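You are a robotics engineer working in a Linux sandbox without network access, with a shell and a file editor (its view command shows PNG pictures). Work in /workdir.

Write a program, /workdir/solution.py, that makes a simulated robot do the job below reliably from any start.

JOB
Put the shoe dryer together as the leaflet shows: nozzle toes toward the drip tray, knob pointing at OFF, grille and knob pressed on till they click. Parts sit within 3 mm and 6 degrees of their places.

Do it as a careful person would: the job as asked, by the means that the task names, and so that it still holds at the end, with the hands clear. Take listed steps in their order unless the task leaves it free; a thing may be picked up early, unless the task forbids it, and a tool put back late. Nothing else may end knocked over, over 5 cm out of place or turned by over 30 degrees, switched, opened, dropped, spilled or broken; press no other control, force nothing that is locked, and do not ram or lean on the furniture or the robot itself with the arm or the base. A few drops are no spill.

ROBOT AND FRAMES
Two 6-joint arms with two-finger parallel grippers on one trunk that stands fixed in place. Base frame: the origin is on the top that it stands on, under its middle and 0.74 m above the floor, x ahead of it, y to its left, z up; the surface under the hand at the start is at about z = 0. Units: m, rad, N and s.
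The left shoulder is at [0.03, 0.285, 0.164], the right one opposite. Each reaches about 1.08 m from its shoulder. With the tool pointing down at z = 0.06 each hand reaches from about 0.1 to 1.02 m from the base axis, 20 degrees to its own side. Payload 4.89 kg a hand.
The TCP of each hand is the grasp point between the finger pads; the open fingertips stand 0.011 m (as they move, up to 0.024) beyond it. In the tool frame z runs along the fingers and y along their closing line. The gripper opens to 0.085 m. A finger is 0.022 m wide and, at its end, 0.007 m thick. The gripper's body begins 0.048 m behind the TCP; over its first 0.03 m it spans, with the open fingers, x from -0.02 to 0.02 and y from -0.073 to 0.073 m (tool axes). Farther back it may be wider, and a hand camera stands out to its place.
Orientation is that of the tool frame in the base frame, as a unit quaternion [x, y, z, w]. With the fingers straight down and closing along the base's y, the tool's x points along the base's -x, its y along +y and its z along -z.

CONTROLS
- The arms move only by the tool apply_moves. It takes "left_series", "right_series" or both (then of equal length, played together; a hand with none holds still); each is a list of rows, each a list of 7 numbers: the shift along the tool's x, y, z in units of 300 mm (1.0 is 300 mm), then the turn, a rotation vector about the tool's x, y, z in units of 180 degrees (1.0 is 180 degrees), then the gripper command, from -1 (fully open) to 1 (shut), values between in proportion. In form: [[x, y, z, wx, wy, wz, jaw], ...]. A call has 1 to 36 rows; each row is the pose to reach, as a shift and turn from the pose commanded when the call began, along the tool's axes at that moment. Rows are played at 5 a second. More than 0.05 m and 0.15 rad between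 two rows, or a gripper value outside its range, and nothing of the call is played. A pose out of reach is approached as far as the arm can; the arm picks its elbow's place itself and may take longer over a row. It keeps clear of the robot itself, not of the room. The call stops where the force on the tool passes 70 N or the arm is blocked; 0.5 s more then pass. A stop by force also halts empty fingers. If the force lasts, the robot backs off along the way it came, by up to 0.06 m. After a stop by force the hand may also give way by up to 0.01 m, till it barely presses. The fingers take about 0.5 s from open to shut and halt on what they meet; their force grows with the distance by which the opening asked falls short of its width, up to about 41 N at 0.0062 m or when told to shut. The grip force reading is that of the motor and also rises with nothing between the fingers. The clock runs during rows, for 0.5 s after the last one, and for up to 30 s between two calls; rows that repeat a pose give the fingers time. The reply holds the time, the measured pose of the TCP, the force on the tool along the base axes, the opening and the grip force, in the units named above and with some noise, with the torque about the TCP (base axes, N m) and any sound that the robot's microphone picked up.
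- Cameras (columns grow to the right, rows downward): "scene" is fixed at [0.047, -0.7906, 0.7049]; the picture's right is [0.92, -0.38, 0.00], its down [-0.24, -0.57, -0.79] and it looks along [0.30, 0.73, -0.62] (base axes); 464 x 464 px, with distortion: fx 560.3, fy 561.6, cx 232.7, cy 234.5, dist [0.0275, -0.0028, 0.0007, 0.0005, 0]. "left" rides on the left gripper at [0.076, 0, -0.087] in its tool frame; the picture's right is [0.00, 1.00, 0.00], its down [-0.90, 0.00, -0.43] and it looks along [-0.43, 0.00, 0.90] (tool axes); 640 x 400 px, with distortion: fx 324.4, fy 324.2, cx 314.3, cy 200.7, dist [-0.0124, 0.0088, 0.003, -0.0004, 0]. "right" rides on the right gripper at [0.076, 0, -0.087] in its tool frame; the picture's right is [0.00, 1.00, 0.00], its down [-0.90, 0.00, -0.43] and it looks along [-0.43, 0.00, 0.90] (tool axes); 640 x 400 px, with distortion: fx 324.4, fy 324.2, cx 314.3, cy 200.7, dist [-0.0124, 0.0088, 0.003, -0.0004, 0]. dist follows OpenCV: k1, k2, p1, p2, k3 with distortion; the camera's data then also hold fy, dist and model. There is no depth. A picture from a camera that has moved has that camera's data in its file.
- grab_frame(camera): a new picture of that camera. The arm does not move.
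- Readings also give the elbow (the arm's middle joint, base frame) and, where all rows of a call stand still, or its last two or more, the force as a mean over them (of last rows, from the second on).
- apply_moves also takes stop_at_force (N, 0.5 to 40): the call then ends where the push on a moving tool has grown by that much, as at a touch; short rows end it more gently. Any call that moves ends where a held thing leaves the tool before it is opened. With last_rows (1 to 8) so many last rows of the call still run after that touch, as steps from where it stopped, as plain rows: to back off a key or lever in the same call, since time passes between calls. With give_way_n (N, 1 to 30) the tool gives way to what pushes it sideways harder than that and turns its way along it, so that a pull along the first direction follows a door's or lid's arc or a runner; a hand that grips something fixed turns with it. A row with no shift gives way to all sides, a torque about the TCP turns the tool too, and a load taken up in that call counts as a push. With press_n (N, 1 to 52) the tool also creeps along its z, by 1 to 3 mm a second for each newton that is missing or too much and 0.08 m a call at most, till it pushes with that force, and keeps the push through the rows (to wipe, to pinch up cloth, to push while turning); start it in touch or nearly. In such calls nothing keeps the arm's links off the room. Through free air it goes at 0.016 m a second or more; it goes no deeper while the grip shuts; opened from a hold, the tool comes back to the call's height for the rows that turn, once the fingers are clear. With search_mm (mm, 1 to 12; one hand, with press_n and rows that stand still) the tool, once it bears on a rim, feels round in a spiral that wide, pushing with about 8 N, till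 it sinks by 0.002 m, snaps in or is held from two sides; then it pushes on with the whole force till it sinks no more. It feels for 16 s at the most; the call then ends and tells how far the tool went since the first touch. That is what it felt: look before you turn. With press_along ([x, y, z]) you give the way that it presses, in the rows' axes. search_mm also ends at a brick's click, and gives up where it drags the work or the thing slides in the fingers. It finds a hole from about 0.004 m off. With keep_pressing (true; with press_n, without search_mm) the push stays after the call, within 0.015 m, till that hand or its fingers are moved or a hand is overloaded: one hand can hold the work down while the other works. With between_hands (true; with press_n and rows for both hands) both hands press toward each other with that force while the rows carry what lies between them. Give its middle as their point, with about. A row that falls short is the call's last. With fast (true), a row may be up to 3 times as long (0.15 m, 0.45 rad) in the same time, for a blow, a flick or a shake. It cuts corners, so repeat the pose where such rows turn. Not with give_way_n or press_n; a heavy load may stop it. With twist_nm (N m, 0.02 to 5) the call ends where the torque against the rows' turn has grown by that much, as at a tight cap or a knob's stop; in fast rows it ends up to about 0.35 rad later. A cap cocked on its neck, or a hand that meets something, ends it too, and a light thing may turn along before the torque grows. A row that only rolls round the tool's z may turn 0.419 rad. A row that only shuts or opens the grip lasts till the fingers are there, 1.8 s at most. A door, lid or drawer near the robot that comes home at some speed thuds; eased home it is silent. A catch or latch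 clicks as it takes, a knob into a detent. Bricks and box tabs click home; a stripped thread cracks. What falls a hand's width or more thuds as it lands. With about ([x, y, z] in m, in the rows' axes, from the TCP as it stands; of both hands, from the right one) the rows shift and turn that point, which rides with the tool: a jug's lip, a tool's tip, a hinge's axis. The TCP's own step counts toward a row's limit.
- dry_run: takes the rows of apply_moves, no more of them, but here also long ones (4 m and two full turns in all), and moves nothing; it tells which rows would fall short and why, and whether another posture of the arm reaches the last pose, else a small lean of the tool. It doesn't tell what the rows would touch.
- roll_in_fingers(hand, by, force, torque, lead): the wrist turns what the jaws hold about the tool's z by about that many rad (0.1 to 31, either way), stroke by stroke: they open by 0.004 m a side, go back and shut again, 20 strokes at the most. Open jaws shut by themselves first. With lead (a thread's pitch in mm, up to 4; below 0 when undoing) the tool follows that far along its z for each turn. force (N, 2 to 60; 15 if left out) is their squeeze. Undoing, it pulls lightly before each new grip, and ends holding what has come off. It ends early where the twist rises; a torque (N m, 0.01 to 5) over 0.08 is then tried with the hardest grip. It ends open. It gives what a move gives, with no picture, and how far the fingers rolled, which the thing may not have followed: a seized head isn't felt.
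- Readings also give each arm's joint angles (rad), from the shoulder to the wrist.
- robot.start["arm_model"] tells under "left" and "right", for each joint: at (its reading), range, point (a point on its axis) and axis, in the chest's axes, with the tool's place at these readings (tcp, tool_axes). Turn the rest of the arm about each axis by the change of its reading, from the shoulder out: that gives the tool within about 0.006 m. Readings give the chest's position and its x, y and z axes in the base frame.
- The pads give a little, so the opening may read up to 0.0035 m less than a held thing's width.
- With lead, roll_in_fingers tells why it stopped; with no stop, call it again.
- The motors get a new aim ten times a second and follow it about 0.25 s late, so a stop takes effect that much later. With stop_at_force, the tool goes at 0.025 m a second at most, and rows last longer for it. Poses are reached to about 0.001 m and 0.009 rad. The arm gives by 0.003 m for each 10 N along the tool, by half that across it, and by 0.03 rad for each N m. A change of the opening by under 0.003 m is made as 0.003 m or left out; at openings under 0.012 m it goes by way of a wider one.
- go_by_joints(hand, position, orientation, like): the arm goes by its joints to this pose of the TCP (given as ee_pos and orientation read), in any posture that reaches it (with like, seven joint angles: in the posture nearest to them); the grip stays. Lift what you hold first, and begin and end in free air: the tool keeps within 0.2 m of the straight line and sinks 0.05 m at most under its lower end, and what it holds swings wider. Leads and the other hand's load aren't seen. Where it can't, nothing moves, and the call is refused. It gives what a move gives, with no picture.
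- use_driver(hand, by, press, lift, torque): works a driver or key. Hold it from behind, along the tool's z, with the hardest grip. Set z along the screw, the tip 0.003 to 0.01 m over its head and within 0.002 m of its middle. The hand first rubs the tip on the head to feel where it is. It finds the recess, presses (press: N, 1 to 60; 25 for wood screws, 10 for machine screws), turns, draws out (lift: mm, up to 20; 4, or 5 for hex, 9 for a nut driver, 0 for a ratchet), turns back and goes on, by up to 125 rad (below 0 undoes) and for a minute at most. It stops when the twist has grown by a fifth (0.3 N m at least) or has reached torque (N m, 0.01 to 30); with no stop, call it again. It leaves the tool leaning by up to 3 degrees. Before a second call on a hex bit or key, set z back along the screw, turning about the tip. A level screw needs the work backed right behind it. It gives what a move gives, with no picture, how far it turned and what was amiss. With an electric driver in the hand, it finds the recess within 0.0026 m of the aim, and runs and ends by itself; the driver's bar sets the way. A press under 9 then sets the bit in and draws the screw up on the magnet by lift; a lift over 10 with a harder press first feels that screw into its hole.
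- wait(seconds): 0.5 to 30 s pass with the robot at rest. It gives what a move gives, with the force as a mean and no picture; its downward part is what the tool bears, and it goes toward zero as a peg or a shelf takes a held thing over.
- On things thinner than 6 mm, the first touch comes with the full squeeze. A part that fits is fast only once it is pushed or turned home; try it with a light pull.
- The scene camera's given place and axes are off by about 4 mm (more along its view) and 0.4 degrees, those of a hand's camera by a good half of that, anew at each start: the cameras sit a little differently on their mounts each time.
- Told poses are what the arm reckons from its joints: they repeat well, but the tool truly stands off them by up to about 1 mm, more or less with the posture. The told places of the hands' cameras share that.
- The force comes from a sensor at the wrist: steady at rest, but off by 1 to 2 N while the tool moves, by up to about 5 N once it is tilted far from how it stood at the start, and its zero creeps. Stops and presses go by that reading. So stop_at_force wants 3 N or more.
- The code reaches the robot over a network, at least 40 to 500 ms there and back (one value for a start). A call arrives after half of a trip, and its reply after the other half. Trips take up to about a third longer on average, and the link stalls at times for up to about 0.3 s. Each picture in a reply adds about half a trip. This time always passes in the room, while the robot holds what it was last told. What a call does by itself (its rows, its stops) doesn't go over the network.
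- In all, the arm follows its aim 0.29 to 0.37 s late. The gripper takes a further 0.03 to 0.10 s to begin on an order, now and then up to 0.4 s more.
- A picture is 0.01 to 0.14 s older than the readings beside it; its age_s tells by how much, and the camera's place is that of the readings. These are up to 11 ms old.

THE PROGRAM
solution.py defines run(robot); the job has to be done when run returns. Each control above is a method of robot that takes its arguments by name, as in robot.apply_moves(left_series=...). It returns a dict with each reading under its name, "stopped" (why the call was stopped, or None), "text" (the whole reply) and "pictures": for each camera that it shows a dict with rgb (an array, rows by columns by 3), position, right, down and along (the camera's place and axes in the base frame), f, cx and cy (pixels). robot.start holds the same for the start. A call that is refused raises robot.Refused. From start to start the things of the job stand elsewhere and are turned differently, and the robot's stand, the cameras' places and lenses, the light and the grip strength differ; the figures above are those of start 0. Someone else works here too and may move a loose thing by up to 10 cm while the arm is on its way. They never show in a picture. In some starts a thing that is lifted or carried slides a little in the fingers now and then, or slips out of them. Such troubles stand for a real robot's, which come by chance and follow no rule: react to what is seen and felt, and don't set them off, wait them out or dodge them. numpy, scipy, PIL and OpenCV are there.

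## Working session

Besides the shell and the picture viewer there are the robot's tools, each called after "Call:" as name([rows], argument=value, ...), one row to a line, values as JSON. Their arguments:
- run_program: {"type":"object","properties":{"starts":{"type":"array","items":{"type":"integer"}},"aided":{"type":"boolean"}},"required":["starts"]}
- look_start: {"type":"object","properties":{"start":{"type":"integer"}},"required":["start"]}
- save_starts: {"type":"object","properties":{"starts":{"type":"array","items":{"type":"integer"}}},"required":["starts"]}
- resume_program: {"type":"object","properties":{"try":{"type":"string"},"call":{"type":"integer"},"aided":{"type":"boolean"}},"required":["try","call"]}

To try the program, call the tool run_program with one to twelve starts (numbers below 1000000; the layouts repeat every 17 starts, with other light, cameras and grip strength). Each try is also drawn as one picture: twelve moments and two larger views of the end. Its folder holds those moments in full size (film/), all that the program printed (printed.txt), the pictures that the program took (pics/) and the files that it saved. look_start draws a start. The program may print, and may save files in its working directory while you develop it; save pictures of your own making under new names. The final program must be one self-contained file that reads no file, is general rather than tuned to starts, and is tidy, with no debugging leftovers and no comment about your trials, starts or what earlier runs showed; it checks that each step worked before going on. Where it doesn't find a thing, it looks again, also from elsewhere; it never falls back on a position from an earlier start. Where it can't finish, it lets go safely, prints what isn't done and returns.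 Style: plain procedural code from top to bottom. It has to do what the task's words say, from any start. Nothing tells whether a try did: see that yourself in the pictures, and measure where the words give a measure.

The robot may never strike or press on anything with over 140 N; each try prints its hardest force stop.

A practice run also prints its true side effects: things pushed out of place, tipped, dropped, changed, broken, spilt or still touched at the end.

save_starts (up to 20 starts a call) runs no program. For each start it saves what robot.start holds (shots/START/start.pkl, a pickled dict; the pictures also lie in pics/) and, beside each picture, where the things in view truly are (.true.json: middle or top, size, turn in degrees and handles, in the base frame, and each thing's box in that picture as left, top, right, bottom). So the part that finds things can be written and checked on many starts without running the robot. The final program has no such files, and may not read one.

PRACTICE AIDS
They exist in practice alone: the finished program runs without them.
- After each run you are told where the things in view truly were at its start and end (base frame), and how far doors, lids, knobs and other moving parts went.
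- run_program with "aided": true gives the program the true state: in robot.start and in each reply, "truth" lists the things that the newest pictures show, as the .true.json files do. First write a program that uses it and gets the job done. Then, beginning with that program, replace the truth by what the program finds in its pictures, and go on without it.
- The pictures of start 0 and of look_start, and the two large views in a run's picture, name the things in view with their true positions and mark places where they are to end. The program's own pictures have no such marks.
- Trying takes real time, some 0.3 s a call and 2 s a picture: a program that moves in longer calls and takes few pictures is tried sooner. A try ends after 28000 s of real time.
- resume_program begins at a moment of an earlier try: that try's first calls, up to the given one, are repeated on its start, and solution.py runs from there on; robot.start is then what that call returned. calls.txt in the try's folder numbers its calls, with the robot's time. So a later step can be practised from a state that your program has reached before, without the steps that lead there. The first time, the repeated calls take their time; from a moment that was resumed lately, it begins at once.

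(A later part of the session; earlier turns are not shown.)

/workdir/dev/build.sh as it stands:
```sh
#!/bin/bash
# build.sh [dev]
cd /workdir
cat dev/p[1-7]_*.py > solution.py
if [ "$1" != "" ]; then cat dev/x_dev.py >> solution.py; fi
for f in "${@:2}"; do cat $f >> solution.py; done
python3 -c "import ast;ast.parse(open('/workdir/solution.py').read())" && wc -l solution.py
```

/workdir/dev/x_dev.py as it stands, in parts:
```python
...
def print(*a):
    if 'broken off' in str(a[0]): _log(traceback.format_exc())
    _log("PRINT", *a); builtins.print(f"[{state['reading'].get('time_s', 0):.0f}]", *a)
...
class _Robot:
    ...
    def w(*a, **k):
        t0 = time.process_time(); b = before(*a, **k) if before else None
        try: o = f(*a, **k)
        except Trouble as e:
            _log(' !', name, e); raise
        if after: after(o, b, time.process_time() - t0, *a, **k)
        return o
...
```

View /workdir/runs/035_start121/film.png

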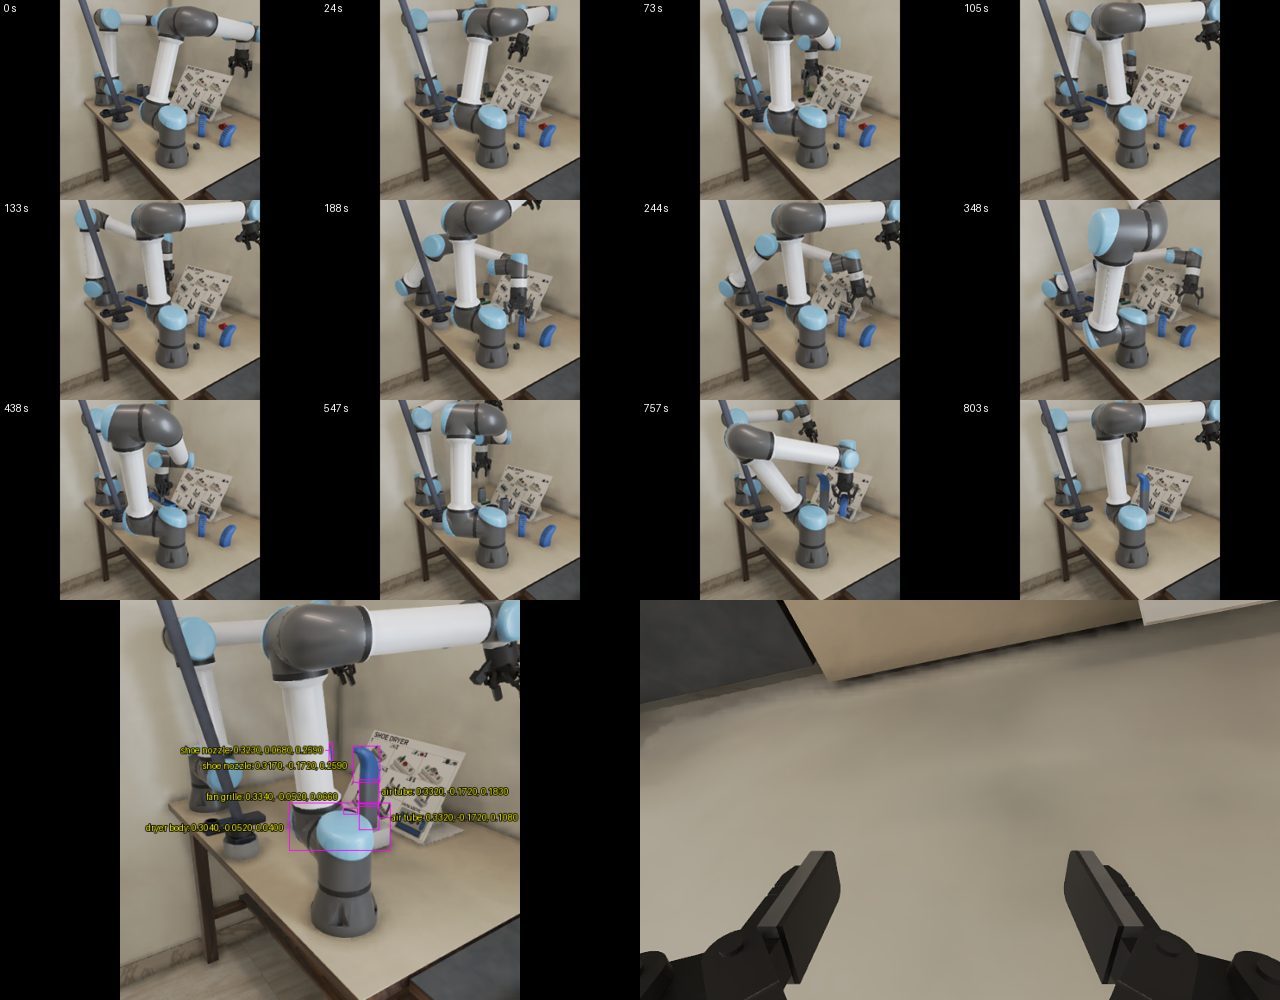

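```bash
cd /workdir; ls runs/035_start121 runs/035_start121/film; ls runs/035_start121/pics | tail -8; cat runs/035_start121/printed.txt; grep -n -i "stop" runs/035_start118/calls.txt | head -30; sed -n 1,3p runs/035_start118/calls.txt
```

```text
runs/035_start121:
calls.txt
film
film.png
pics
printed.txt
solution.py

runs/035_start121/film:
00_0s.png
01_24s.png
02_73s.png
03_105s.png
04_133s.png
05_188s.png
06_244s.png
07_348s.png
08_438s.png
09_547s.png
10_757s.png
11_803s.png
453_right.json
453_right.png
456_right.json
456_right.png
458_right.json
458_right.png
460_right.json
460_right.png
the grille has swung in the fingers
The shoe dryer is put together.
1 1.4 s apply_moves
2 3.0 s apply_moves
3 6.4 s apply_moves
```

```bash
cd /workdir; cat > dev/e.py <<'E'
import cv2,glob,numpy as np
ims=[]
for s in range(111,123):
    f=sorted(glob.glob(f'runs/035_start{s}/pics/*.png'),key=lambda p:int(p.split('/')[-1].split('_')[0]))[-3]
    im=cv2.resize(cv2.imread(f),(480,300)); cv2.putText(im,str(s),(5,22),0,.7,(0,255,255),2); ims.append(im)
cv2.imwrite('pics/end035.png',np.vstack([np.hstack(ims[i:i+3]) for i in range(0,12,3)]))
E
python3 dev/e.py
```

```text
(no output)
```

View /workdir/pics/end035.png

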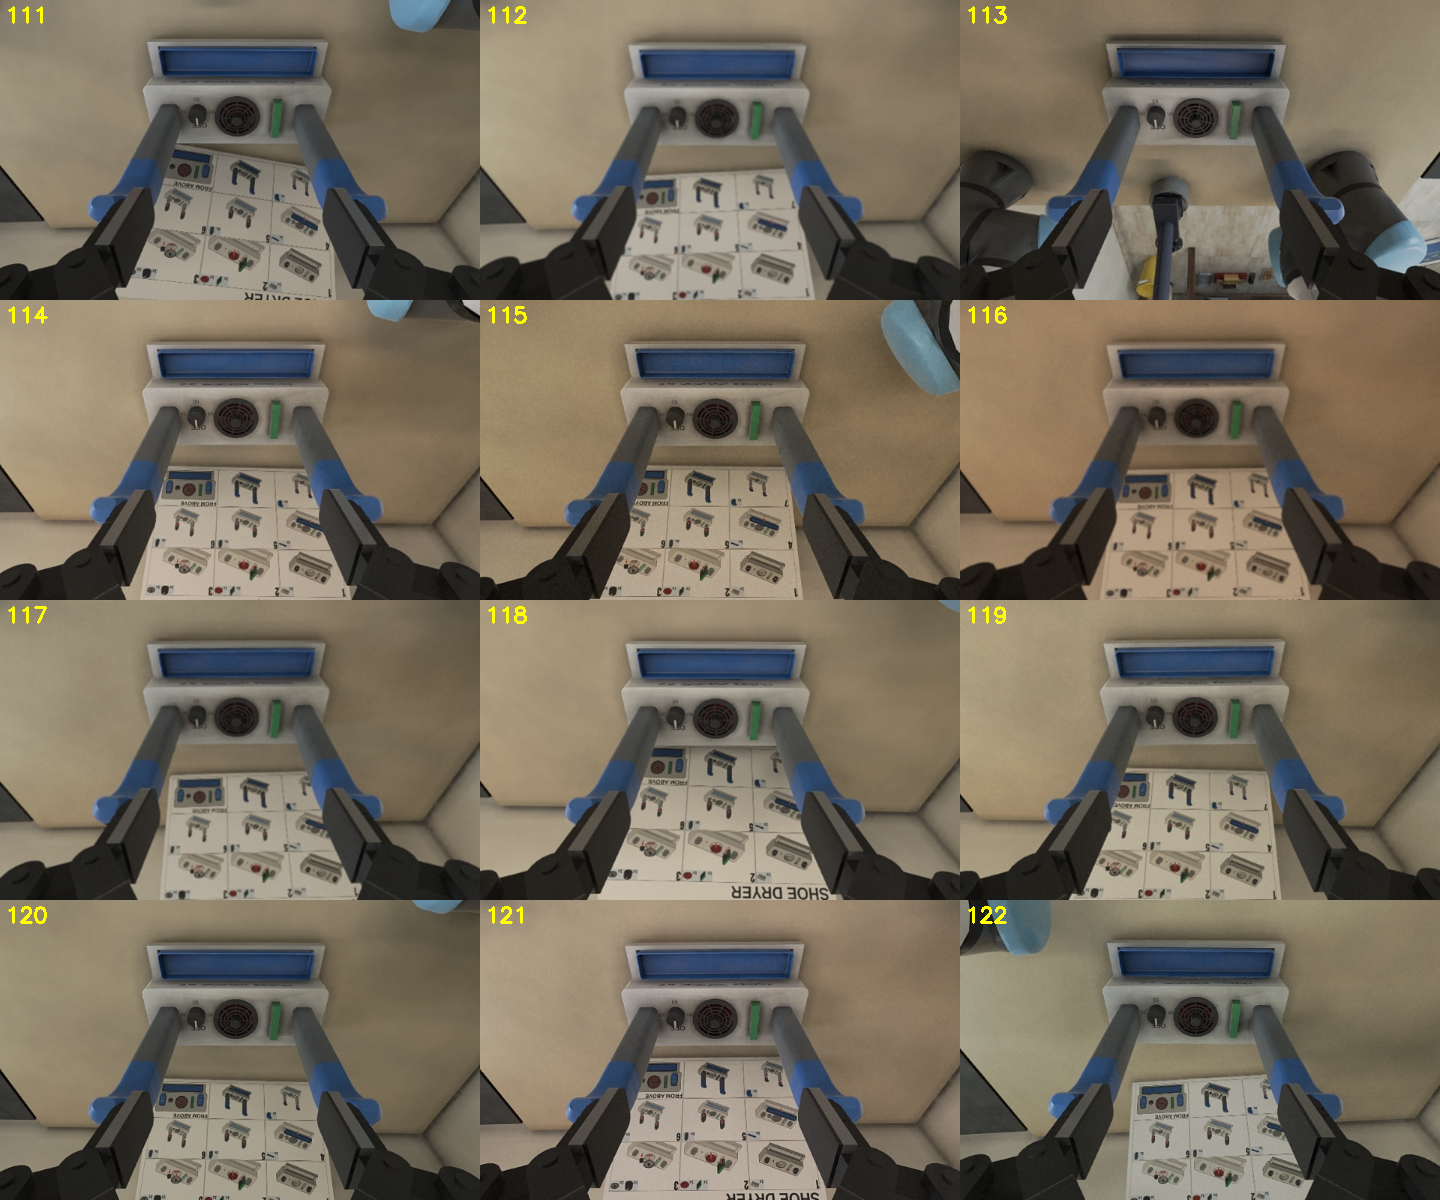

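```bash
cd /workdir; cat > dev/tol.py <<'E'
import numpy as np,sys
# per start: body; wheel; filter; tray; grille; knob; nozzles; tubes  (mm, degrees)
SE={'w':[(0,0)],'f':[(-70,0)],'y':[(0,-89)],'g':[(0,0)],'k':[(70,-10)],'n':[(120,-14.3),(-120,-14.3)],'t':[(120,0),(-120,0)]}
PER={'w':0,'g':0,'f':180,'y':180,'t':180,'k':360,'n':360}
for line in sys.stdin:
    s,b,*P=line.strip().split(';'); bx,by,ba=map(float,b.split()); a=np.radians(ba); R=np.array([[np.cos(a),-np.sin(a)],[np.sin(a),np.cos(a)]]); o=np.array([bx,by])+R@[0,30]
    E=[];A=[]
    for p in P:
        k,x,y,*w=p.split(); l=R.T@(np.array([float(x),float(y)])-o); E.append((min(np.linalg.norm(l-q) for q in SE[k]),k))
        if PER[k]: A.append((abs((float(w[0])-ba+PER[k]/2)%PER[k]-PER[k]/2),k))
    print(s,len(P),'parts, worst %.1f mm (%s)'%max(E),'%.0f deg (%s)'%max(A))
E
python3 dev/tol.py <<'E'
111;250 51 -92;w 280 50;f 282 120 -92;y 191 53 88;t 283 170 88;t 276 -70 -91;t 283 170 -92;t 276 -70 89;n 262 -70 -91;n 269 170 -92;g 280 50;k 268 -20 -91
112;310 -45 -93;w 340 -47;f 343 24 -93;y 251 -42 -93;t 346 73 -93;t 346 73 -93;t 334 -166 -93;t 334 -167 -93;n 320 -166 -93;n 332 74 -94;g 340 -47;k 326 -116 -93
113;282 -66 90;w 252 -66;f 252 -136 -90;y 342 -67 -90;t 252 -186 90;t 252 -186 -90;t 253 54 -90;t 253 54 -90;n 266 -187 89;n 267 54 90;g 252 -66;k 262 4 90
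114;272 85 -89;w 302 85;f 300 155 -88;y 212 83 91;t 299 206 91;t 305 -35 91;t 305 -35 -89;t 299 205 92;n 285 205 -89;n 291 -35 -89;g 302 85;k 293 15 -89
115;303 53 -90;w 333 53;f 333 123 90;y 244 53 90;t 333 -67 -90;t 333 173 -90;t 333 -67 90;t 332 173 90;n 318 173 -90;n 318 -67 -90;g 333 53;k 323 -17 -89
116;320 -59 -88;w 350 -58;f 348 12 91;y 261 -60 -89;t 353 -179 92;t 347 62 92;t 347 62 -88;t 353 -178 92;n 332 61 -89;n 339 -180 -88;g 350 -58;k 342 -128 -89
117;301 -16 -91;w 332 -16;f 333 53 89;y 242 -14 -91;t 329 -136 -92;t 329 -137 88;t 334 103 -91;t 334 103 -91;n 314 -136 -92;n 320 103 -91;g 331 -17;k 320 -86 -91
118;387 62 -89;w 417 63;f 417 132 91;y 329 62 91;t 420 -57 91;t 416 183 -89;t 416 183 -89;t 420 -57 -89;n 406 -57 -89;n 402 183 -89;g 417 63;k 408 -7 -88
119;316 -23 -87;w 346 -22;f 343 48 93;y 257 -25 93;t 341 98 -87;t 352 -141 -87;t 351 -141 -87;t 341 98 93;n 337 -142 -87;n 326 98 -87;g 346 -21;k 339 -92 -87
120;283 43 -88;w 313 44;f 311 114 -88;y 224 41 -88;t 310 163 -88;t 316 -76 -88;t 316 -76 92;t 310 164 92;n 302 -76 -89;n 296 163 -88;g 313 44;k 305 -27 -87
121;304 -52 -91;w 334 -52;f 336 18 -91;y 246 -50 -91;t 332 -172 -92;t 332 -172 -91;n 323 68 -91;n 317 -172 -91;g 334 -52;k 323 -122 -92
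122;283 -74 -95;w 314 -77;f 319 -8 -95;y 224 -69 85;t 324 42 -95;t 302 -196 85;t 302 -196 85;t 323 42 -96;n 309 44 -96;n 288 -195 -95;g 313 -77;k 297 -146 -95
E
cp solution.py dev/solution_035.py; bash dev/build.sh dev
```

```text
111 11 parts, worst 1.2 mm (t) 1 deg (t)
112 11 parts, worst 0.9 mm (f) 1 deg (n)
113 11 parts, worst 1.4 mm (y) 1 deg (n)
114 11 parts, worst 1.4 mm (y) 1 deg (t)
115 11 parts, worst 1.0 mm (t) 1 deg (k)
116 11 parts, worst 1.8 mm (n) 1 deg (y)
117 11 parts, worst 1.4 mm (n) 1 deg (t)
118 11 parts, worst 1.6 mm (n) 1 deg (k)
119 11 parts, worst 1.4 mm (t) 0 deg (y)
120 11 parts, worst 1.6 mm (n) 1 deg (n)
121 9 parts, worst 1.4 mm (y) 1 deg (t)
122 11 parts, worst 1.2 mm (w) 1 deg (t)
2471 solution.py
```

Call:
run_program(starts=[123,124,125,126,127,128,129,130,131,132,133,134], aided=false)

```text
start 123: the program ran to its end; ended at 860 s after 405 calls; force stops 0; side effects: none; picture: runs/036_start123/film.png
truly, at the start (base frame, m): dryer body middle [0.303, -0.047, 0.04], turned -90.0 degrees; charcoal filter middle [0.185, 0.382, 0.027], turned 90.0 degrees; drip tray middle [0.202, 0.211, 0.011], turned 25.0 degrees; air tube middle [0.371, 0.333, 0.048], turned -13.0 degrees; air tube middle [0.447, -0.038, 0.048], turned -162.0 degrees; air tube middle [0.439, 0.098, 0.048], turned -44.0 degrees; air tube middle [0.445, 0.23, 0.048], turned 115.0 degrees; shoe nozzle middle [0.438, -0.3, 0.049], turned 85.0 degrees; shoe nozzle middle [0.444, -0.405, 0.049], turned -66.0 degrees; fan grille middle [0.229, -0.417, 0.012], turned 170.0 degrees; timer knob middle [0.427, -0.521, 0.01], turned 45.0 degrees; dryer leaflet middle [0.617, -0.047, 0.133], turned -90.0 degrees
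truly, at the end (base frame, m): dryer body middle [0.303, -0.047, 0.04], turned -90.0 degrees; fan wheel middle [0.333, -0.047, 0.036], turned -125.0 degrees; charcoal filter middle [0.333, 0.023, 0.049], turned -90.0 degrees; drip tray middle [0.244, -0.047, 0.025], turned 90.0 degrees; air tube middle [0.333, -0.166, 0.183], turned -90.0 degrees; air tube middle [0.332, 0.073, 0.183], turned -90.0 degrees; air tube middle [0.333, -0.167, 0.108], turned -90.0 degrees; air tube middle [0.333, 0.073, 0.108], turned 90.0 degrees; shoe nozzle middle [0.318, -0.166, 0.259], turned -90.0 degrees; shoe nozzle middle [0.318, 0.073, 0.259], turned -89.0 degrees; fan grille middle [0.333, -0.047, 0.066], turned 44.0 degrees; timer knob middle [0.323, -0.117, 0.07], turned -91.0 degrees
[334] the grille is not in the fingers
[860] The shoe dryer is put together.
pecks {'filter': 1, 'wheel': 1, 'knob': 1, 'grille': 1, 'tray': 1, 'tube': 5, 'nozzle': 2} views 96 calls 405 real 766 cpu 46

start 124: the program did not end by itself; ended at 152 s after 59 calls; force stops 0; side effects: none; picture: runs/036_start124/film.png
truly, at the start (base frame, m): dryer body middle [0.303, 0.053, 0.04], turned -90.0 degrees; fan wheel middle [0.354, -0.205, 0.014], turned -9.0 degrees; charcoal filter middle [0.455, 0.4, 0.027], turned 106.0 degrees; drip tray middle [0.24, 0.384, 0.011], turned -75.0 degrees; air tube middle [0.453, -0.016, 0.048], turned 141.0 degrees; air tube middle [0.109, 0.17, 0.048], turned 151.0 degrees; air tube middle [0.409, 0.268, 0.048], turned -180.0 degrees; air tube middle [0.441, 0.058, 0.048], turned -5.0 degrees; shoe nozzle middle [0.443, -0.191, 0.049], turned -7.0 degrees; shoe nozzle middle [0.504, -0.33, 0.049], turned -167.0 degrees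; fan grille middle [0.199, -0.208, 0.012], turned -49.0 degrees; timer knob middle [0.362, -0.329, 0.01], turned -56.0 degrees; dryer leaflet middle [0.617, 0.053, 0.133], turned -90.0 degrees
truly, at the end (base frame, m): dryer body middle [0.303, 0.053, 0.04], turned -90.0 degrees; fan wheel middle [0.354, -0.205, 0.014], turned -9.0 degrees; drip tray middle [0.24, 0.384, 0.011], turned -75.0 degrees; air tube middle [0.453, -0.016, 0.048], turned 141.0 degrees; air tube middle [0.109, 0.17, 0.048], turned 151.0 degrees; air tube middle [0.409, 0.268, 0.048], turned -180.0 degrees; air tube middle [0.441, 0.058, 0.048], turned -5.0 degrees; shoe nozzle middle [0.443, -0.191, 0.049], turned -7.0 degrees; shoe nozzle middle [0.504, -0.33, 0.049], turned -167.0 degrees; fan grille middle [0.199, -0.208, 0.012], turned -49.0 degrees; timer knob middle [0.362, -0.329, 0.01], turned -56.0 degrees; dryer leaflet middle [0.617, 0.053, 0.133], turned -90.0 degrees

start 125: the program ran to its end; ended at 873 s after 398 calls; force stops 0; side effects: none; picture: runs/036_start125/film.png
truly, at the start (base frame, m): dryer body middle [0.33, -0.056, 0.04], turned -4.0 degrees; fan wheel middle [0.037, -0.28, 0.014], turned -104.0 degrees; charcoal filter middle [0.32, 0.311, 0.027], turned 63.0 degrees; drip tray middle [0.128, 0.217, 0.011], turned -143.0 degrees; air tube middle [0.477, 0.091, 0.048], turned 177.0 degrees; air tube middle [0.381, 0.236, 0.048], turned -144.0 degrees; air tube middle [0.288, 0.223, 0.048], turned -11.0 degrees; air tube middle [0.412, 0.382, 0.048], turned 125.0 degrees; shoe nozzle middle [0.246, -0.219, 0.049], turned 73.0 degrees; shoe nozzle middle [0.4, -0.291, 0.049], turned 129.0 degrees; fan grille middle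 [0.219, -0.349, 0.012], turned -102.0 degrees; timer knob middle [0.345, -0.465, 0.01], turned 106.0 degrees; dryer leaflet middle [0.617, -0.047, 0.133], turned -90.0 degrees
truly, at the end (base frame, m): dryer body middle [0.33, -0.056, 0.04], turned -4.0 degrees; fan wheel middle [0.332, -0.026, 0.036], turned 144.0 degrees; charcoal filter middle [0.262, -0.021, 0.049], turned -4.0 degrees; drip tray middle [0.326, -0.115, 0.025], turned 176.0 degrees; air tube middle [0.452, -0.035, 0.108], turned 176.0 degrees; air tube middle [0.212, -0.017, 0.108], turned 176.0 degrees; air tube middle [0.452, -0.035, 0.183], turned -4.0 degrees; air tube middle [0.212, -0.018, 0.183], turned 176.0 degrees; shoe nozzle middle [0.211, -0.031, 0.259], turned -3.0 degrees; shoe nozzle middle [0.451, -0.049, 0.259], turned -4.0 degrees; fan grille middle [0.332, -0.026, 0.066], turned -76.0 degrees; timer knob middle [0.401, -0.041, 0.07], turned -4.0 degrees
[375] the right arm was stopped on its way: stopped in row 11 (right hand): the held thing left the tool; the commanded pose is now the measured one
[375] the knob is not in the fingers
[872] The shoe dryer is put together.
pecks {'filter': 1, 'wheel': 1, 'knob': 1, 'grille': 1, 'tray': 1, 'tube': 4, 'nozzle': 2} views 99 calls 398 real 865 cpu 79

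start 126: the program ran to its end; ended at 838 s after 396 calls; force stops 0; side effects: none; picture: runs/036_start126/film.png
truly, at the start (base frame, m): dryer body middle [0.303, -0.047, 0.04], turned -90.0 degrees; fan wheel middle [0.197, -0.301, 0.014], turned -175.0 degrees; charcoal filter middle [0.508, 0.206, 0.027], turned 95.0 degrees; drip tray middle [0.113, 0.125, 0.011], turned 85.0 degrees; air tube middle [0.455, -0.06, 0.048], turned -83.0 degrees; air tube middle [0.405, 0.178, 0.048], turned 88.0 degrees; air tube middle [0.257, 0.294, 0.048], turned 75.0 degrees; air tube middle [0.429, 0.252, 0.048], turned 28.0 degrees; shoe nozzle middle [0.388, -0.284, 0.049], turned -118.0 degrees; shoe nozzle middle [0.362, -0.438, 0.049], turned 151.0 degrees; fan grille middle [0.203, -0.408, 0.012], turned -168.0 degrees; timer knob middle [0.244, -0.507, 0.01], turned 72.0 degrees; shoe cream jar middle [0.296, -0.815, 0.019], turned -90.0 degrees; shoe lace packet middle [0.381, -0.81, 0.011], turned -86.0 degrees; toddler shoe middle [0.171, -0.815, 0.022], turned 0.0 degrees; suede brush middle [0.331, -0.905, 0.014], turned -2.0 degrees
truly, at the end (base frame, m): dryer body middle [0.303, -0.047, 0.04], turned -90.0 degrees; fan wheel middle [0.333, -0.047, 0.036], turned -144.0 degrees; charcoal filter middle [0.333, 0.023, 0.049], turned 90.0 degrees; drip tray middle [0.244, -0.046, 0.025], turned -90.0 degrees; air tube middle [0.333, -0.167, 0.108], turned -90.0 degrees; air tube middle [0.333, -0.167, 0.183], turned 90.0 degrees; air tube middle [0.334, 0.073, 0.183], turned 90.0 degrees; air tube middle [0.333, 0.073, 0.108], turned 90.0 degrees; shoe nozzle middle [0.32, 0.074, 0.259], turned -90.0 degrees; shoe nozzle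 middle [0.319, -0.166, 0.259], turned -90.0 degrees; fan grille middle [0.333, -0.047, 0.066], turned -148.0 degrees; timer knob middle [0.323, -0.117, 0.07], turned -90.0 degrees
[515] the tray is not seen in its seat
[838] The shoe dryer is put together.
pecks {'filter': 2, 'wheel': 1, 'knob': 1, 'grille': 1, 'tray': 1, 'tube': 5, 'nozzle': 2} views 95 calls 396 real 814 cpu 54

start 127: the program ran to its end; ended at 694 s after 357 calls; force stops 0; side effects: none; picture: runs/036_start127/film.png
truly, at the start (base frame, m): dryer body middle [0.269, -0.003, 0.04], turned 166.0 degrees; fan wheel middle [0.222, -0.198, 0.014], turned 166.0 degrees; charcoal filter middle [0.356, 0.337, 0.027], turned -26.0 degrees; drip tray middle [0.266, 0.36, 0.011], turned -97.0 degrees; air tube middle [0.359, 0.249, 0.048], turned 41.0 degrees; air tube middle [0.369, 0.417, 0.048], turned -73.0 degrees; air tube middle [0.134, 0.233, 0.048], turned 86.0 degrees; air tube middle [0.425, 0.199, 0.048], turned -5.0 degrees; shoe nozzle middle [0.369, -0.193, 0.049], turned 96.0 degrees; shoe nozzle middle [0.387, -0.299, 0.049], turned -108.0 degrees; fan grille middle [0.109, -0.277, 0.012], turned 148.0 degrees; timer knob middle [0.454, -0.377, 0.01], turned 114.0 degrees; dryer leaflet middle [0.599, -0.016, 0.133], turned -90.0 degrees
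truly, at the end (base frame, m): dryer body middle [0.269, -0.003, 0.04], turned 166.0 degrees; fan wheel middle [0.262, -0.033, 0.036], turned 179.0 degrees; charcoal filter middle [0.33, -0.049, 0.049], turned 166.0 degrees; drip tray middle [0.284, 0.054, 0.025], turned 166.0 degrees; air tube middle [0.379, -0.06, 0.108], turned -13.0 degrees; air tube middle [0.146, -0.004, 0.108], turned 166.0 degrees; air tube middle [0.379, -0.061, 0.183], turned 166.0 degrees; air tube middle [0.145, -0.004, 0.183], turned -14.0 degrees; shoe nozzle middle [0.148, 0.009, 0.259], turned 167.0 degrees; shoe nozzle middle [0.382, -0.047, 0.259], turned 166.0 degrees; fan grille middle [0.262, -0.032, 0.066], turned 174.0 degrees; timer knob middle [0.196, -0.006, 0.07], turned 167.0 degrees
[549] the tube has moved
[694] The shoe dryer is put together.
pecks {'filter': 1, 'wheel': 1, 'knob': 1, 'grille': 1, 'tray': 1, 'tube': 5, 'nozzle': 2} views 89 calls 357 real 733 cpu 80

start 128: the program ran to its end; ended at 698 s after 351 calls; force stops 0; side effects: none; picture: runs/036_start128/film.png
truly, at the start (base frame, m): dryer body middle [0.25, 0.051, 0.04], turned -92.0 degrees; fan wheel middle [-0.025, -0.131, 0.014], turned 0.0 degrees; charcoal filter middle [0.025, 0.202, 0.027], turned 76.0 degrees; drip tray middle [0.184, 0.375, 0.011], turned -90.0 degrees; air tube middle [0.312, 0.299, 0.048], turned -156.0 degrees; air tube middle [0.448, 0.334, 0.048], turned -101.0 degrees; air tube middle [0.436, 0.419, 0.048], turned 144.0 degrees; shoe nozzle middle [0.287, -0.189, 0.049], turned 37.0 degrees; shoe nozzle middle [0.434, -0.303, 0.049], turned 40.0 degrees; fan grille middle [0.199, -0.317, 0.012], turned -31.0 degrees; timer knob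 middle [0.293, -0.308, 0.01], turned -41.0 degrees; dryer leaflet middle [0.509, 0.046, 0.133], turned -104.0 degrees
truly, at the end (base frame, m): dryer body middle [0.25, 0.051, 0.04], turned -92.0 degrees; fan wheel middle [0.28, 0.05, 0.036], turned -36.0 degrees; charcoal filter middle [0.282, 0.12, 0.049], turned -92.0 degrees; drip tray middle [0.191, 0.053, 0.025], turned 88.0 degrees; air tube middle [0.283, 0.17, 0.183], turned 88.0 degrees; air tube middle [0.276, -0.07, 0.183], turned -91.0 degrees; air tube middle [0.283, 0.17, 0.108], turned -92.0 degrees; air tube middle [0.276, -0.07, 0.108], turned 88.0 degrees; shoe nozzle middle [0.268, 0.171, 0.259], turned -91.0 degrees; shoe nozzle middle [0.262, -0.07, 0.259], turned -91.0 degrees; fan grille middle [0.28, 0.05, 0.066], turned -6.0 degrees; timer knob middle [0.268, -0.02, 0.07], turned -92.0 degrees; dryer leaflet middle [0.509, 0.046, 0.133], turned -104.0 degrees
[698] The shoe dryer is put together.
pecks {'filter': 1, 'wheel': 1, 'knob': 1, 'grille': 1, 'tray': 1, 'tube': 4, 'nozzle': 2} views 84 calls 351 real 660 cpu 38

start 129: the program ran to its end; ended at 943 s after 451 calls; force stops 0; side effects: none; picture: runs/036_start129/film.png
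truly, at the start (base frame, m): dryer body middle [0.31, -0.045, 0.04], turned -93.0 degrees; fan wheel middle [0.136, -0.205, 0.014], turned -94.0 degrees; charcoal filter middle [0.473, 0.161, 0.027], turned -19.0 degrees; drip tray middle [0.131, 0.266, 0.011], turned 1.0 degrees; air tube middle [0.457, 0.034, 0.048], turned -138.0 degrees; air tube middle [0.13, -0.049, 0.048], turned 166.0 degrees; air tube middle [0.162, 0.115, 0.048], turned -26.0 degrees; air tube middle [0.379, 0.356, 0.048], turned -54.0 degrees; shoe nozzle middle [0.416, -0.287, 0.049], turned -140.0 degrees; shoe nozzle middle [0.339, -0.414, 0.049], turned -40.0 degrees; fan grille middle [0.199, -0.34, 0.012], turned 33.0 degrees; dryer leaflet middle [0.617, -0.076, 0.133], turned -89.0 degrees
truly, at the end (base frame, m): dryer body middle [0.31, -0.045, 0.04], turned -93.0 degrees; fan wheel middle [0.339, -0.047, 0.036], turned -70.0 degrees; charcoal filter middle [0.344, 0.024, 0.049], turned -93.0 degrees; drip tray middle [0.251, -0.042, 0.025], turned 87.0 degrees; air tube middle [0.346, 0.073, 0.108], turned -93.0 degrees; air tube middle [0.346, 0.073, 0.183], turned -93.0 degrees; air tube middle [0.333, -0.166, 0.108], turned -93.0 degrees; air tube middle [0.333, -0.166, 0.183], turned -93.0 degrees; shoe nozzle middle [0.319, -0.166, 0.259], turned -93.0 degrees; shoe nozzle middle [0.332, 0.074, 0.259], turned -93.0 degrees; fan grille middle [0.34, -0.047, 0.066], turned 61.0 degrees; timer knob middle [0.326, -0.116, 0.07], turned -93.0 degrees
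[314] the tray is not in the fingers
[402] the tray can't be made out in the fingers
[754] the right arm was stopped on its way: stopped in row 15 (right hand): the held thing left the tool; the commanded pose is now the measured one
[754] the nozzle is not in the fingers
[943] The shoe dryer is put together.
pecks {'filter': 1, 'wheel': 1, 'knob': 1, 'grille': 1, 'tray': 1, 'tube': 5, 'nozzle': 2} views 109 calls 451 real 868 cpu 93

start 130: the program ran to its end; ended at 741 s after 398 calls; force stops 0; side effects: none; picture: runs/036_start130/film.png
truly, at the start (base frame, m): dryer body middle [0.282, -0.066, 0.04], turned 90.0 degrees; fan wheel middle [0.165, -0.506, 0.014], turned -42.0 degrees; charcoal filter middle [0.059, 0.257, 0.027], turned -1.0 degrees; drip tray middle [0.233, 0.263, 0.011], turned -90.0 degrees; air tube middle [0.442, 0.342, 0.048], turned 157.0 degrees; air tube middle [0.137, 0.12, 0.048], turned -57.0 degrees; air tube middle [0.442, -0.013, 0.048], turned -5.0 degrees; shoe nozzle middle [0.368, -0.284, 0.049], turned -66.0 degrees; shoe nozzle middle [0.489, -0.332, 0.049], turned -172.0 degrees; fan grille middle [0.18, -0.355, 0.012], turned -11.0 degrees; timer knob middle [0.277, -0.382, 0.01], turned 30.0 degrees; dryer leaflet middle [0.616, -0.036, 0.133], turned -91.0 degrees
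truly, at the end (base frame, m): dryer body middle [0.282, -0.066, 0.04], turned 90.0 degrees; charcoal filter middle [0.251, -0.136, 0.049], turned -91.0 degrees; drip tray middle [0.341, -0.066, 0.025], turned -90.0 degrees; air tube middle [0.251, -0.186, 0.183], turned 90.0 degrees; air tube middle [0.252, -0.186, 0.108], turned -90.0 degrees; shoe nozzle middle [0.265, -0.186, 0.259], turned 90.0 degrees; shoe nozzle middle [0.266, 0.054, 0.259], turned 90.0 degrees; fan grille middle [0.252, -0.066, 0.066], turned 136.0 degrees; timer knob middle [0.262, 0.004, 0.07], turned 91.0 degrees
[320] no way to the grille
[329] no way to the grille
[740] The shoe dryer is put together.
pecks {'filter': 2, 'wheel': 1, 'knob': 1, 'grille': 1, 'tray': 1, 'tube': 4, 'nozzle': 2} views 92 calls 398 real 766 cpu 57

start 131: the program ran to its end; ended at 1012 s after 511 calls; force stops 0; side effects: none; picture: runs/036_start131/film.png
truly, at the start (base frame, m): dryer body middle [0.272, 0.085, 0.04], turned -89.0 degrees; fan wheel middle [0.082, -0.091, 0.014], turned -163.0 degrees; charcoal filter middle [0.144, 0.242, 0.007], turned 75.0 degrees; drip tray middle [0.216, 0.401, 0.011], turned -95.0 degrees; air tube middle [0.056, 0.182, 0.048], turned 88.0 degrees; air tube middle [0.413, 0.095, 0.048], turned -74.0 degrees; air tube middle [0.405, 0.334, 0.048], turned 29.0 degrees; shoe nozzle middle [0.209, -0.143, 0.049], turned -87.0 degrees; shoe nozzle middle [0.319, -0.292, 0.049], turned 135.0 degrees; fan grille middle [0.15, -0.282, 0.012], turned 139.0 degrees; timer knob middle [0.414, -0.31, 0.01], turned -62.0 degrees; dryer leaflet middle [0.565, 0.114, 0.133], turned -91.0 degrees
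truly, at the end (base frame, m): dryer body middle [0.272, 0.085, 0.04], turned -89.0 degrees; fan wheel middle [0.302, 0.086, 0.036], turned 104.0 degrees; charcoal filter middle [0.301, 0.155, 0.049], turned 91.0 degrees; drip tray middle [0.213, 0.084, 0.025], turned 91.0 degrees; air tube middle [0.299, 0.206, 0.183], turned 91.0 degrees; air tube middle [0.304, -0.034, 0.183], turned 91.0 degrees; air tube middle [0.304, -0.034, 0.108], turned -89.0 degrees; air tube middle [0.299, 0.206, 0.108], turned 91.0 degrees; shoe nozzle middle [0.29, -0.035, 0.259], turned -88.0 degrees; shoe nozzle middle [0.285, 0.205, 0.259], turned -88.0 degrees; fan grille middle [0.302, 0.085, 0.066], turned 169.0 degrees; timer knob middle [0.293, 0.015, 0.07], turned -90.0 degrees; dryer leaflet middle [0.565, 0.114, 0.133], turned -91.0 degrees
[707] the right arm was stopped on its way: stopped in row 13 (right hand): the held thing left the tool; the commanded pose is now the measured one
[707] the nozzle is not in the fingers
[778] the nozzle has moved
[848] the right arm was stopped on its way: stopped in row 20 (right hand): the held thing left the tool; the commanded pose is now the measured one
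[848] the nozzle is not in the fingers
[1012] The shoe dryer is put together.
pecks {'filter': 1, 'wheel': 1, 'knob': 1, 'grille': 1, 'tray': 1, 'tube': 4, 'nozzle': 2} views 122 calls 511 real 937 cpu 82

start 132: the program ran to its end; ended at 692 s after 341 calls; force stops 0; side effects: none; picture: runs/036_start132/film.png
truly, at the start (base frame, m): dryer body middle [0.303, 0.053, 0.04], turned -90.0 degrees; charcoal filter middle [0.49, 0.371, 0.027], turned 102.0 degrees; drip tray middle [0.238, 0.417, 0.011], turned -100.0 degrees; air tube middle [0.438, 0.03, 0.048], turned -170.0 degrees; air tube middle [0.355, 0.309, 0.048], turned -111.0 degrees; air tube middle [0.445, 0.289, 0.048], turned 100.0 degrees; air tube middle [0.449, 0.501, 0.048], turned 138.0 degrees; shoe nozzle middle [0.426, -0.198, 0.049], turned 50.0 degrees; shoe nozzle middle [0.389, -0.386, 0.049], turned 88.0 degrees; fan grille middle [0.259, -0.184, 0.012], turned -80.0 degrees; timer knob middle [0.248, -0.389, 0.01], turned -110.0 degrees; dryer leaflet middle [0.589, 0.016, 0.133], turned -91.0 degrees
truly, at the end (base frame, m): dryer body middle [0.303, 0.053, 0.04], turned -90.0 degrees; fan wheel middle [0.333, 0.053, 0.036], turned 63.0 degrees; charcoal filter middle [0.333, 0.123, 0.049], turned 90.0 degrees; drip tray middle [0.244, 0.053, 0.025], turned 90.0 degrees; air tube middle [0.333, -0.067, 0.183], turned -90.0 degrees; air tube middle [0.333, 0.173, 0.108], turned -90.0 degrees; air tube middle [0.333, -0.067, 0.108], turned 90.0 degrees; air tube middle [0.333, 0.173, 0.183], turned 90.0 degrees; shoe nozzle middle [0.319, 0.173, 0.259], turned -90.0 degrees; shoe nozzle middle [0.319, -0.067, 0.259], turned -90.0 degrees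; fan grille middle [0.333, 0.053, 0.066], turned -52.0 degrees; timer knob middle [0.323, -0.017, 0.07], turned -89.0 degrees; dryer leaflet middle [0.589, 0.016, 0.133], turned -91.0 degrees
[692] The shoe dryer is put together.
pecks {'filter': 1, 'wheel': 1, 'knob': 1, 'grille': 1, 'tray': 1, 'tube': 4, 'nozzle': 2} views 85 calls 341 real 719 cpu 56

start 133: the program ran to its end; ended at 788 s after 428 calls; force stops 0; side effects: none; picture: runs/036_start133/film.png
truly, at the start (base frame, m): dryer body middle [0.32, -0.059, 0.04], turned -89.0 degrees; fan wheel middle [0.137, -0.127, 0.014], turned -87.0 degrees; charcoal filter middle [0.319, 0.175, 0.027], turned -166.0 degrees; drip tray middle [0.197, 0.286, 0.011], turned -98.0 degrees; air tube middle [0.143, 0.106, 0.048], turned 78.0 degrees; air tube middle [0.448, 0.183, 0.048], turned 113.0 degrees; air tube middle [0.465, 0.022, 0.048], turned 58.0 degrees; shoe nozzle middle [0.379, -0.283, 0.049], turned 163.0 degrees; shoe nozzle middle [0.471, -0.394, 0.049], turned 50.0 degrees; fan grille middle [0.195, -0.365, 0.012], turned -99.0 degrees; timer knob middle [0.26, -0.456, 0.01], turned -64.0 degrees; dryer leaflet middle [0.617, -0.037, 0.133], turned -88.0 degrees
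truly, at the end (base frame, m): dryer body middle [0.32, -0.059, 0.04], turned -89.0 degrees; fan wheel middle [0.35, -0.059, 0.036], turned -62.0 degrees; charcoal filter middle [0.348, 0.012, 0.049], turned 91.0 degrees; drip tray middle [0.261, -0.06, 0.025], turned -89.0 degrees; air tube middle [0.353, -0.178, 0.183], turned 91.0 degrees; air tube middle [0.347, 0.062, 0.108], turned 91.0 degrees; air tube middle [0.346, 0.062, 0.183], turned -89.0 degrees; air tube middle [0.353, -0.178, 0.108], turned 92.0 degrees; shoe nozzle middle [0.332, 0.062, 0.259], turned -89.0 degrees; shoe nozzle middle [0.339, -0.179, 0.259], turned -88.0 degrees; fan grille middle [0.35, -0.058, 0.066], turned -107.0 degrees; timer knob middle [0.342, -0.129, 0.07], turned -89.0 degrees
[325] the grille is not in the fingers
[367] no way to the grille
[374] no way to the grille
[386] no way to the grille
[393] no way to the grille
[788] The shoe dryer is put together.
pecks {'filter': 1, 'wheel': 1, 'knob': 1, 'grille': 1, 'tray': 1, 'tube': 4, 'nozzle': 2} views 102 calls 428 real 757 cpu 62

start 134: the program ran to its end; ended at 1365 s after 573 calls; force stops 0; side effects: none; picture: runs/036_start134/film.png
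truly, at the start (base frame, m): dryer body middle [0.301, -0.016, 0.04], turned -91.0 degrees; charcoal filter middle [0.399, 0.199, 0.027], turned 17.0 degrees; drip tray middle [0.189, 0.334, 0.011], turned 99.0 degrees; air tube middle [0.469, -0.038, 0.048], turned -82.0 degrees; air tube middle [0.363, 0.302, 0.048], turned 60.0 degrees; air tube middle [0.477, 0.077, 0.048], turned -24.0 degrees; air tube middle [0.322, 0.407, 0.048], turned -97.0 degrees; shoe nozzle middle [0.49, -0.257, 0.049], turned -180.0 degrees; shoe nozzle middle [0.37, -0.335, 0.049], turned -81.0 degrees; fan grille middle [0.147, -0.305, 0.012], turned 17.0 degrees; timer knob middle [0.311, -0.41, 0.01], turned 50.0 degrees; dryer leaflet middle [0.618, 0.023, 0.133], turned -89.0 degrees
truly, at the end (base frame, m): dryer body middle [0.223, 0.026, 0.04], turned -87.0 degrees; fan wheel middle [0.253, 0.027, 0.036], turned 50.0 degrees; charcoal filter middle [0.25, 0.098, 0.049], turned 93.0 degrees; drip tray middle [0.163, 0.023, 0.025], turned 93.0 degrees; air tube middle [0.258, -0.093, 0.108], turned -87.0 degrees; air tube middle [0.258, -0.093, 0.183], turned 92.0 degrees; air tube middle [0.247, 0.148, 0.108], turned -87.0 degrees; air tube middle [0.247, 0.148, 0.183], turned -87.0 degrees; shoe nozzle middle [0.243, -0.093, 0.259], turned -88.0 degrees; shoe nozzle middle [0.233, 0.147, 0.259], turned -87.0 degrees; fan grille middle [0.253, 0.027, 0.066], turned 82.0 degrees; timer knob middle [0.246, -0.043, 0.07], turned -87.0 degrees; dryer leaflet middle [0.618, 0.024, 0.133], turned -89.0 degrees
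[165] the dryer body is not where it was
[481] no way to the grille
[488] no way to the grille
[498] no way to the grille
[583] the tray has swung in the fingers
[976] the right arm was stopped on its way: stopped in row 10 (right hand): the held thing left the tool; the commanded pose is now the measured one
[976] the nozzle is not in the fingers
[1105] the right arm was stopped on its way: stopped in row 8 (right hand): the held thing left the tool; the commanded pose is now the measured one
[1105] the nozzle is not in the fingers
[1364] The shoe dryer is put together.
pecks {'filter': 1, 'wheel': 1, 'knob': 1, 'grille': 1, 'tray': 1, 'tube': 4, 'nozzle': 2} views 136 calls 573 real 1105 cpu 110
```

```bash
cd /workdir; ls -la --time-style=full-iso runs/036_start124 | head -20; cat runs/036_start124/printed.txt; tail -n 6 runs/036_start124/calls.txt; tail -n 16 runs/036_start124/log.txt | cut -c1-220; ls -la --time-style=full-iso runs/036_start124/pics | tail -4; for s in 123 125 126 127 128; do stat -c '%n %y' runs/036_start$s/log.txt runs/036_start$s/solution.py; done; free -m; df -h /workdir /tmp; dmesg 2>/dev/null | tail -5; cat /sys/fs/cgroup/memory.events /sys/fs/cgroup/memory.max /sys/fs/cgroup/memory.peak 2>/dev/null
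```

```text
total 1164
drwxr-xr-x   4 agent agent    4096 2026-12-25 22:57:39.313832326 +0000 .
drwxr-xr-x 170 agent agent    4096 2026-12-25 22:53:05.025820757 +0000 ..
-rw-r--r--   1 agent agent    1274 1970-01-01 00:00:00.000000000 +0000 calls.txt
drwxr-xr-x   2 agent agent    4096 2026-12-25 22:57:39.021832314 +0000 film
-rw-r--r--   1 agent agent 1031908 1970-01-01 00:00:00.000000000 +0000 film.png
-rw-r--r--   1 agent agent    6601 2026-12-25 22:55:59.601828121 +0000 log.txt
drwxr-xr-x   2 agent agent    4096 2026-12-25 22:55:59.593415956 +0000 pics
-rw-r--r--   1 agent agent       0 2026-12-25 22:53:03.549365959 +0000 printed.txt
-rw-r--r--   1 agent agent  130964 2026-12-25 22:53:03.143292109 +0000 solution.py
54 141.7 s apply_moves
55 141.8 s grab_frame
56 145.5 s apply_moves
57 145.6 s grab_frame
58 151.5 s apply_moves
59 151.6 s grab_frame
[ 48  118.1]      l look/go/follow 9  [595.5, 286.2, 436.8] F [-0.7, -0.4, -0.4] T [0.11, -0.09, -0.01] w 0.0851  
[ 49  124.5]      r look/go/follow 28  [444.5, 357.5, 167.8] F [-1.0, -1.0, 1.0] T [0.11, -0.13, 0.01] w 0.0851  
[ 50  124.5]      view 20 right examine/look_around/look age 0.044
[ 50  124.5]   go right False [450.6, 436.9, 168.8] yaw 96.8 tilt 8.3 cpu 0.0
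[ 50  124.5]   go right False [465.3, 441.8, 166.6] yaw 123.1 tilt 16.4 cpu 0.0
[ 50  124.5]   go right False [435.1, 438.5, 166.5] yaw 70.5 tilt 16.6 cpu 0.0
[ 51  131.2]      r look/go/follow 26  [609.2, -395.0, 437.5] F [0.2, -0.3, -0.5] T [0.03, 0.03, 0.02] w 0.0851  
[ 52  134.8]      l look/go/follow 14  [451.1, 436.5, 168.1] F [0.7, -0.5, 0.0] T [0.11, 0.08, -0.01] w 0.0851  
[ 53  134.8]      view 21 left examine/look_around/look age 0.021
[ 53  134.8]   closely filter 3 [454.7, 400.0, 0.0] yaw 106.7 tilt 0.0 up 1.00 worth 0.91 [455. 400.  27.]  cpu 2
[ 54  141.7]      l look/go/follow 18  [478.1, 70.3, 188.2] F [0.7, 0.8, -0.2] T [-0.11, 0.08, 0.06] w 0.0851  
[ 55  141.7]      view 22 left examine/look_around/look age 0.018
[ 56  145.5]      l look/go/follow 14  [453.3, 23.2, 189.4] F [0.1, 0.2, -0.6] T [0.0, 0.0, 0.0] w 0.0851  
[ 57  145.5]      view 23 left examine/look_around/look age 0.051
[ 58  151.5]      l look/go/follow 25  [429.8, 92.3, 189.6] F [0.2, -0.7, -0.3] T [0.13, 0.02, -0.01] w 0.0851  
[ 59  151.5]      view 24 left examine/look_around/look age 0.035
-rw-r--r-- 1 agent agent    278 1970-01-01 00:00:00.000000000 +0000 072_left.json
-rw-r--r-- 1 agent agent 358135 1970-01-01 00:00:00.000000000 +0000 072_left.png
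-rw-r--r-- 1 agent agent    277 1970-01-01 00:00:00.000000000 +0000 075_left.json
-rw-r--r-- 1 agent agent 365928 1970-01-01 00:00:00.000000000 +0000 075_left.png
runs/036_start123/log.txt 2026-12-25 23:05:33.237852316 +0000
runs/036_start123/solution.py 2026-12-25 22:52:46.260013933 +0000
runs/036_start125/log.txt 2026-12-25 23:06:54.993855764 +0000
runs/036_start125/solution.py 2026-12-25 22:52:29.298059461 +0000
runs/036_start126/log.txt 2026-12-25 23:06:04.505853634 +0000
runs/036_start126/solution.py 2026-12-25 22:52:29.413103883 +0000
runs/036_start127/log.txt 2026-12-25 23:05:17.505851652 +0000
runs/036_start127/solution.py 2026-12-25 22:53:03.627263745 +0000
runs/036_start128/log.txt 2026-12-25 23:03:44.057847711 +0000
runs/036_start128/solution.py 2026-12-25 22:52:43.224426032 +0000
               total        used        free      shared  buff/cache   available
Mem:            3984         385        3190          13         650        3598
Swap:              0           0           0
Filesystem      Size  Used Avail Use% Mounted on
/dev/vda        252G   12G   70G  15% /
/dev/vda        252G   12G   70G  15% /
```

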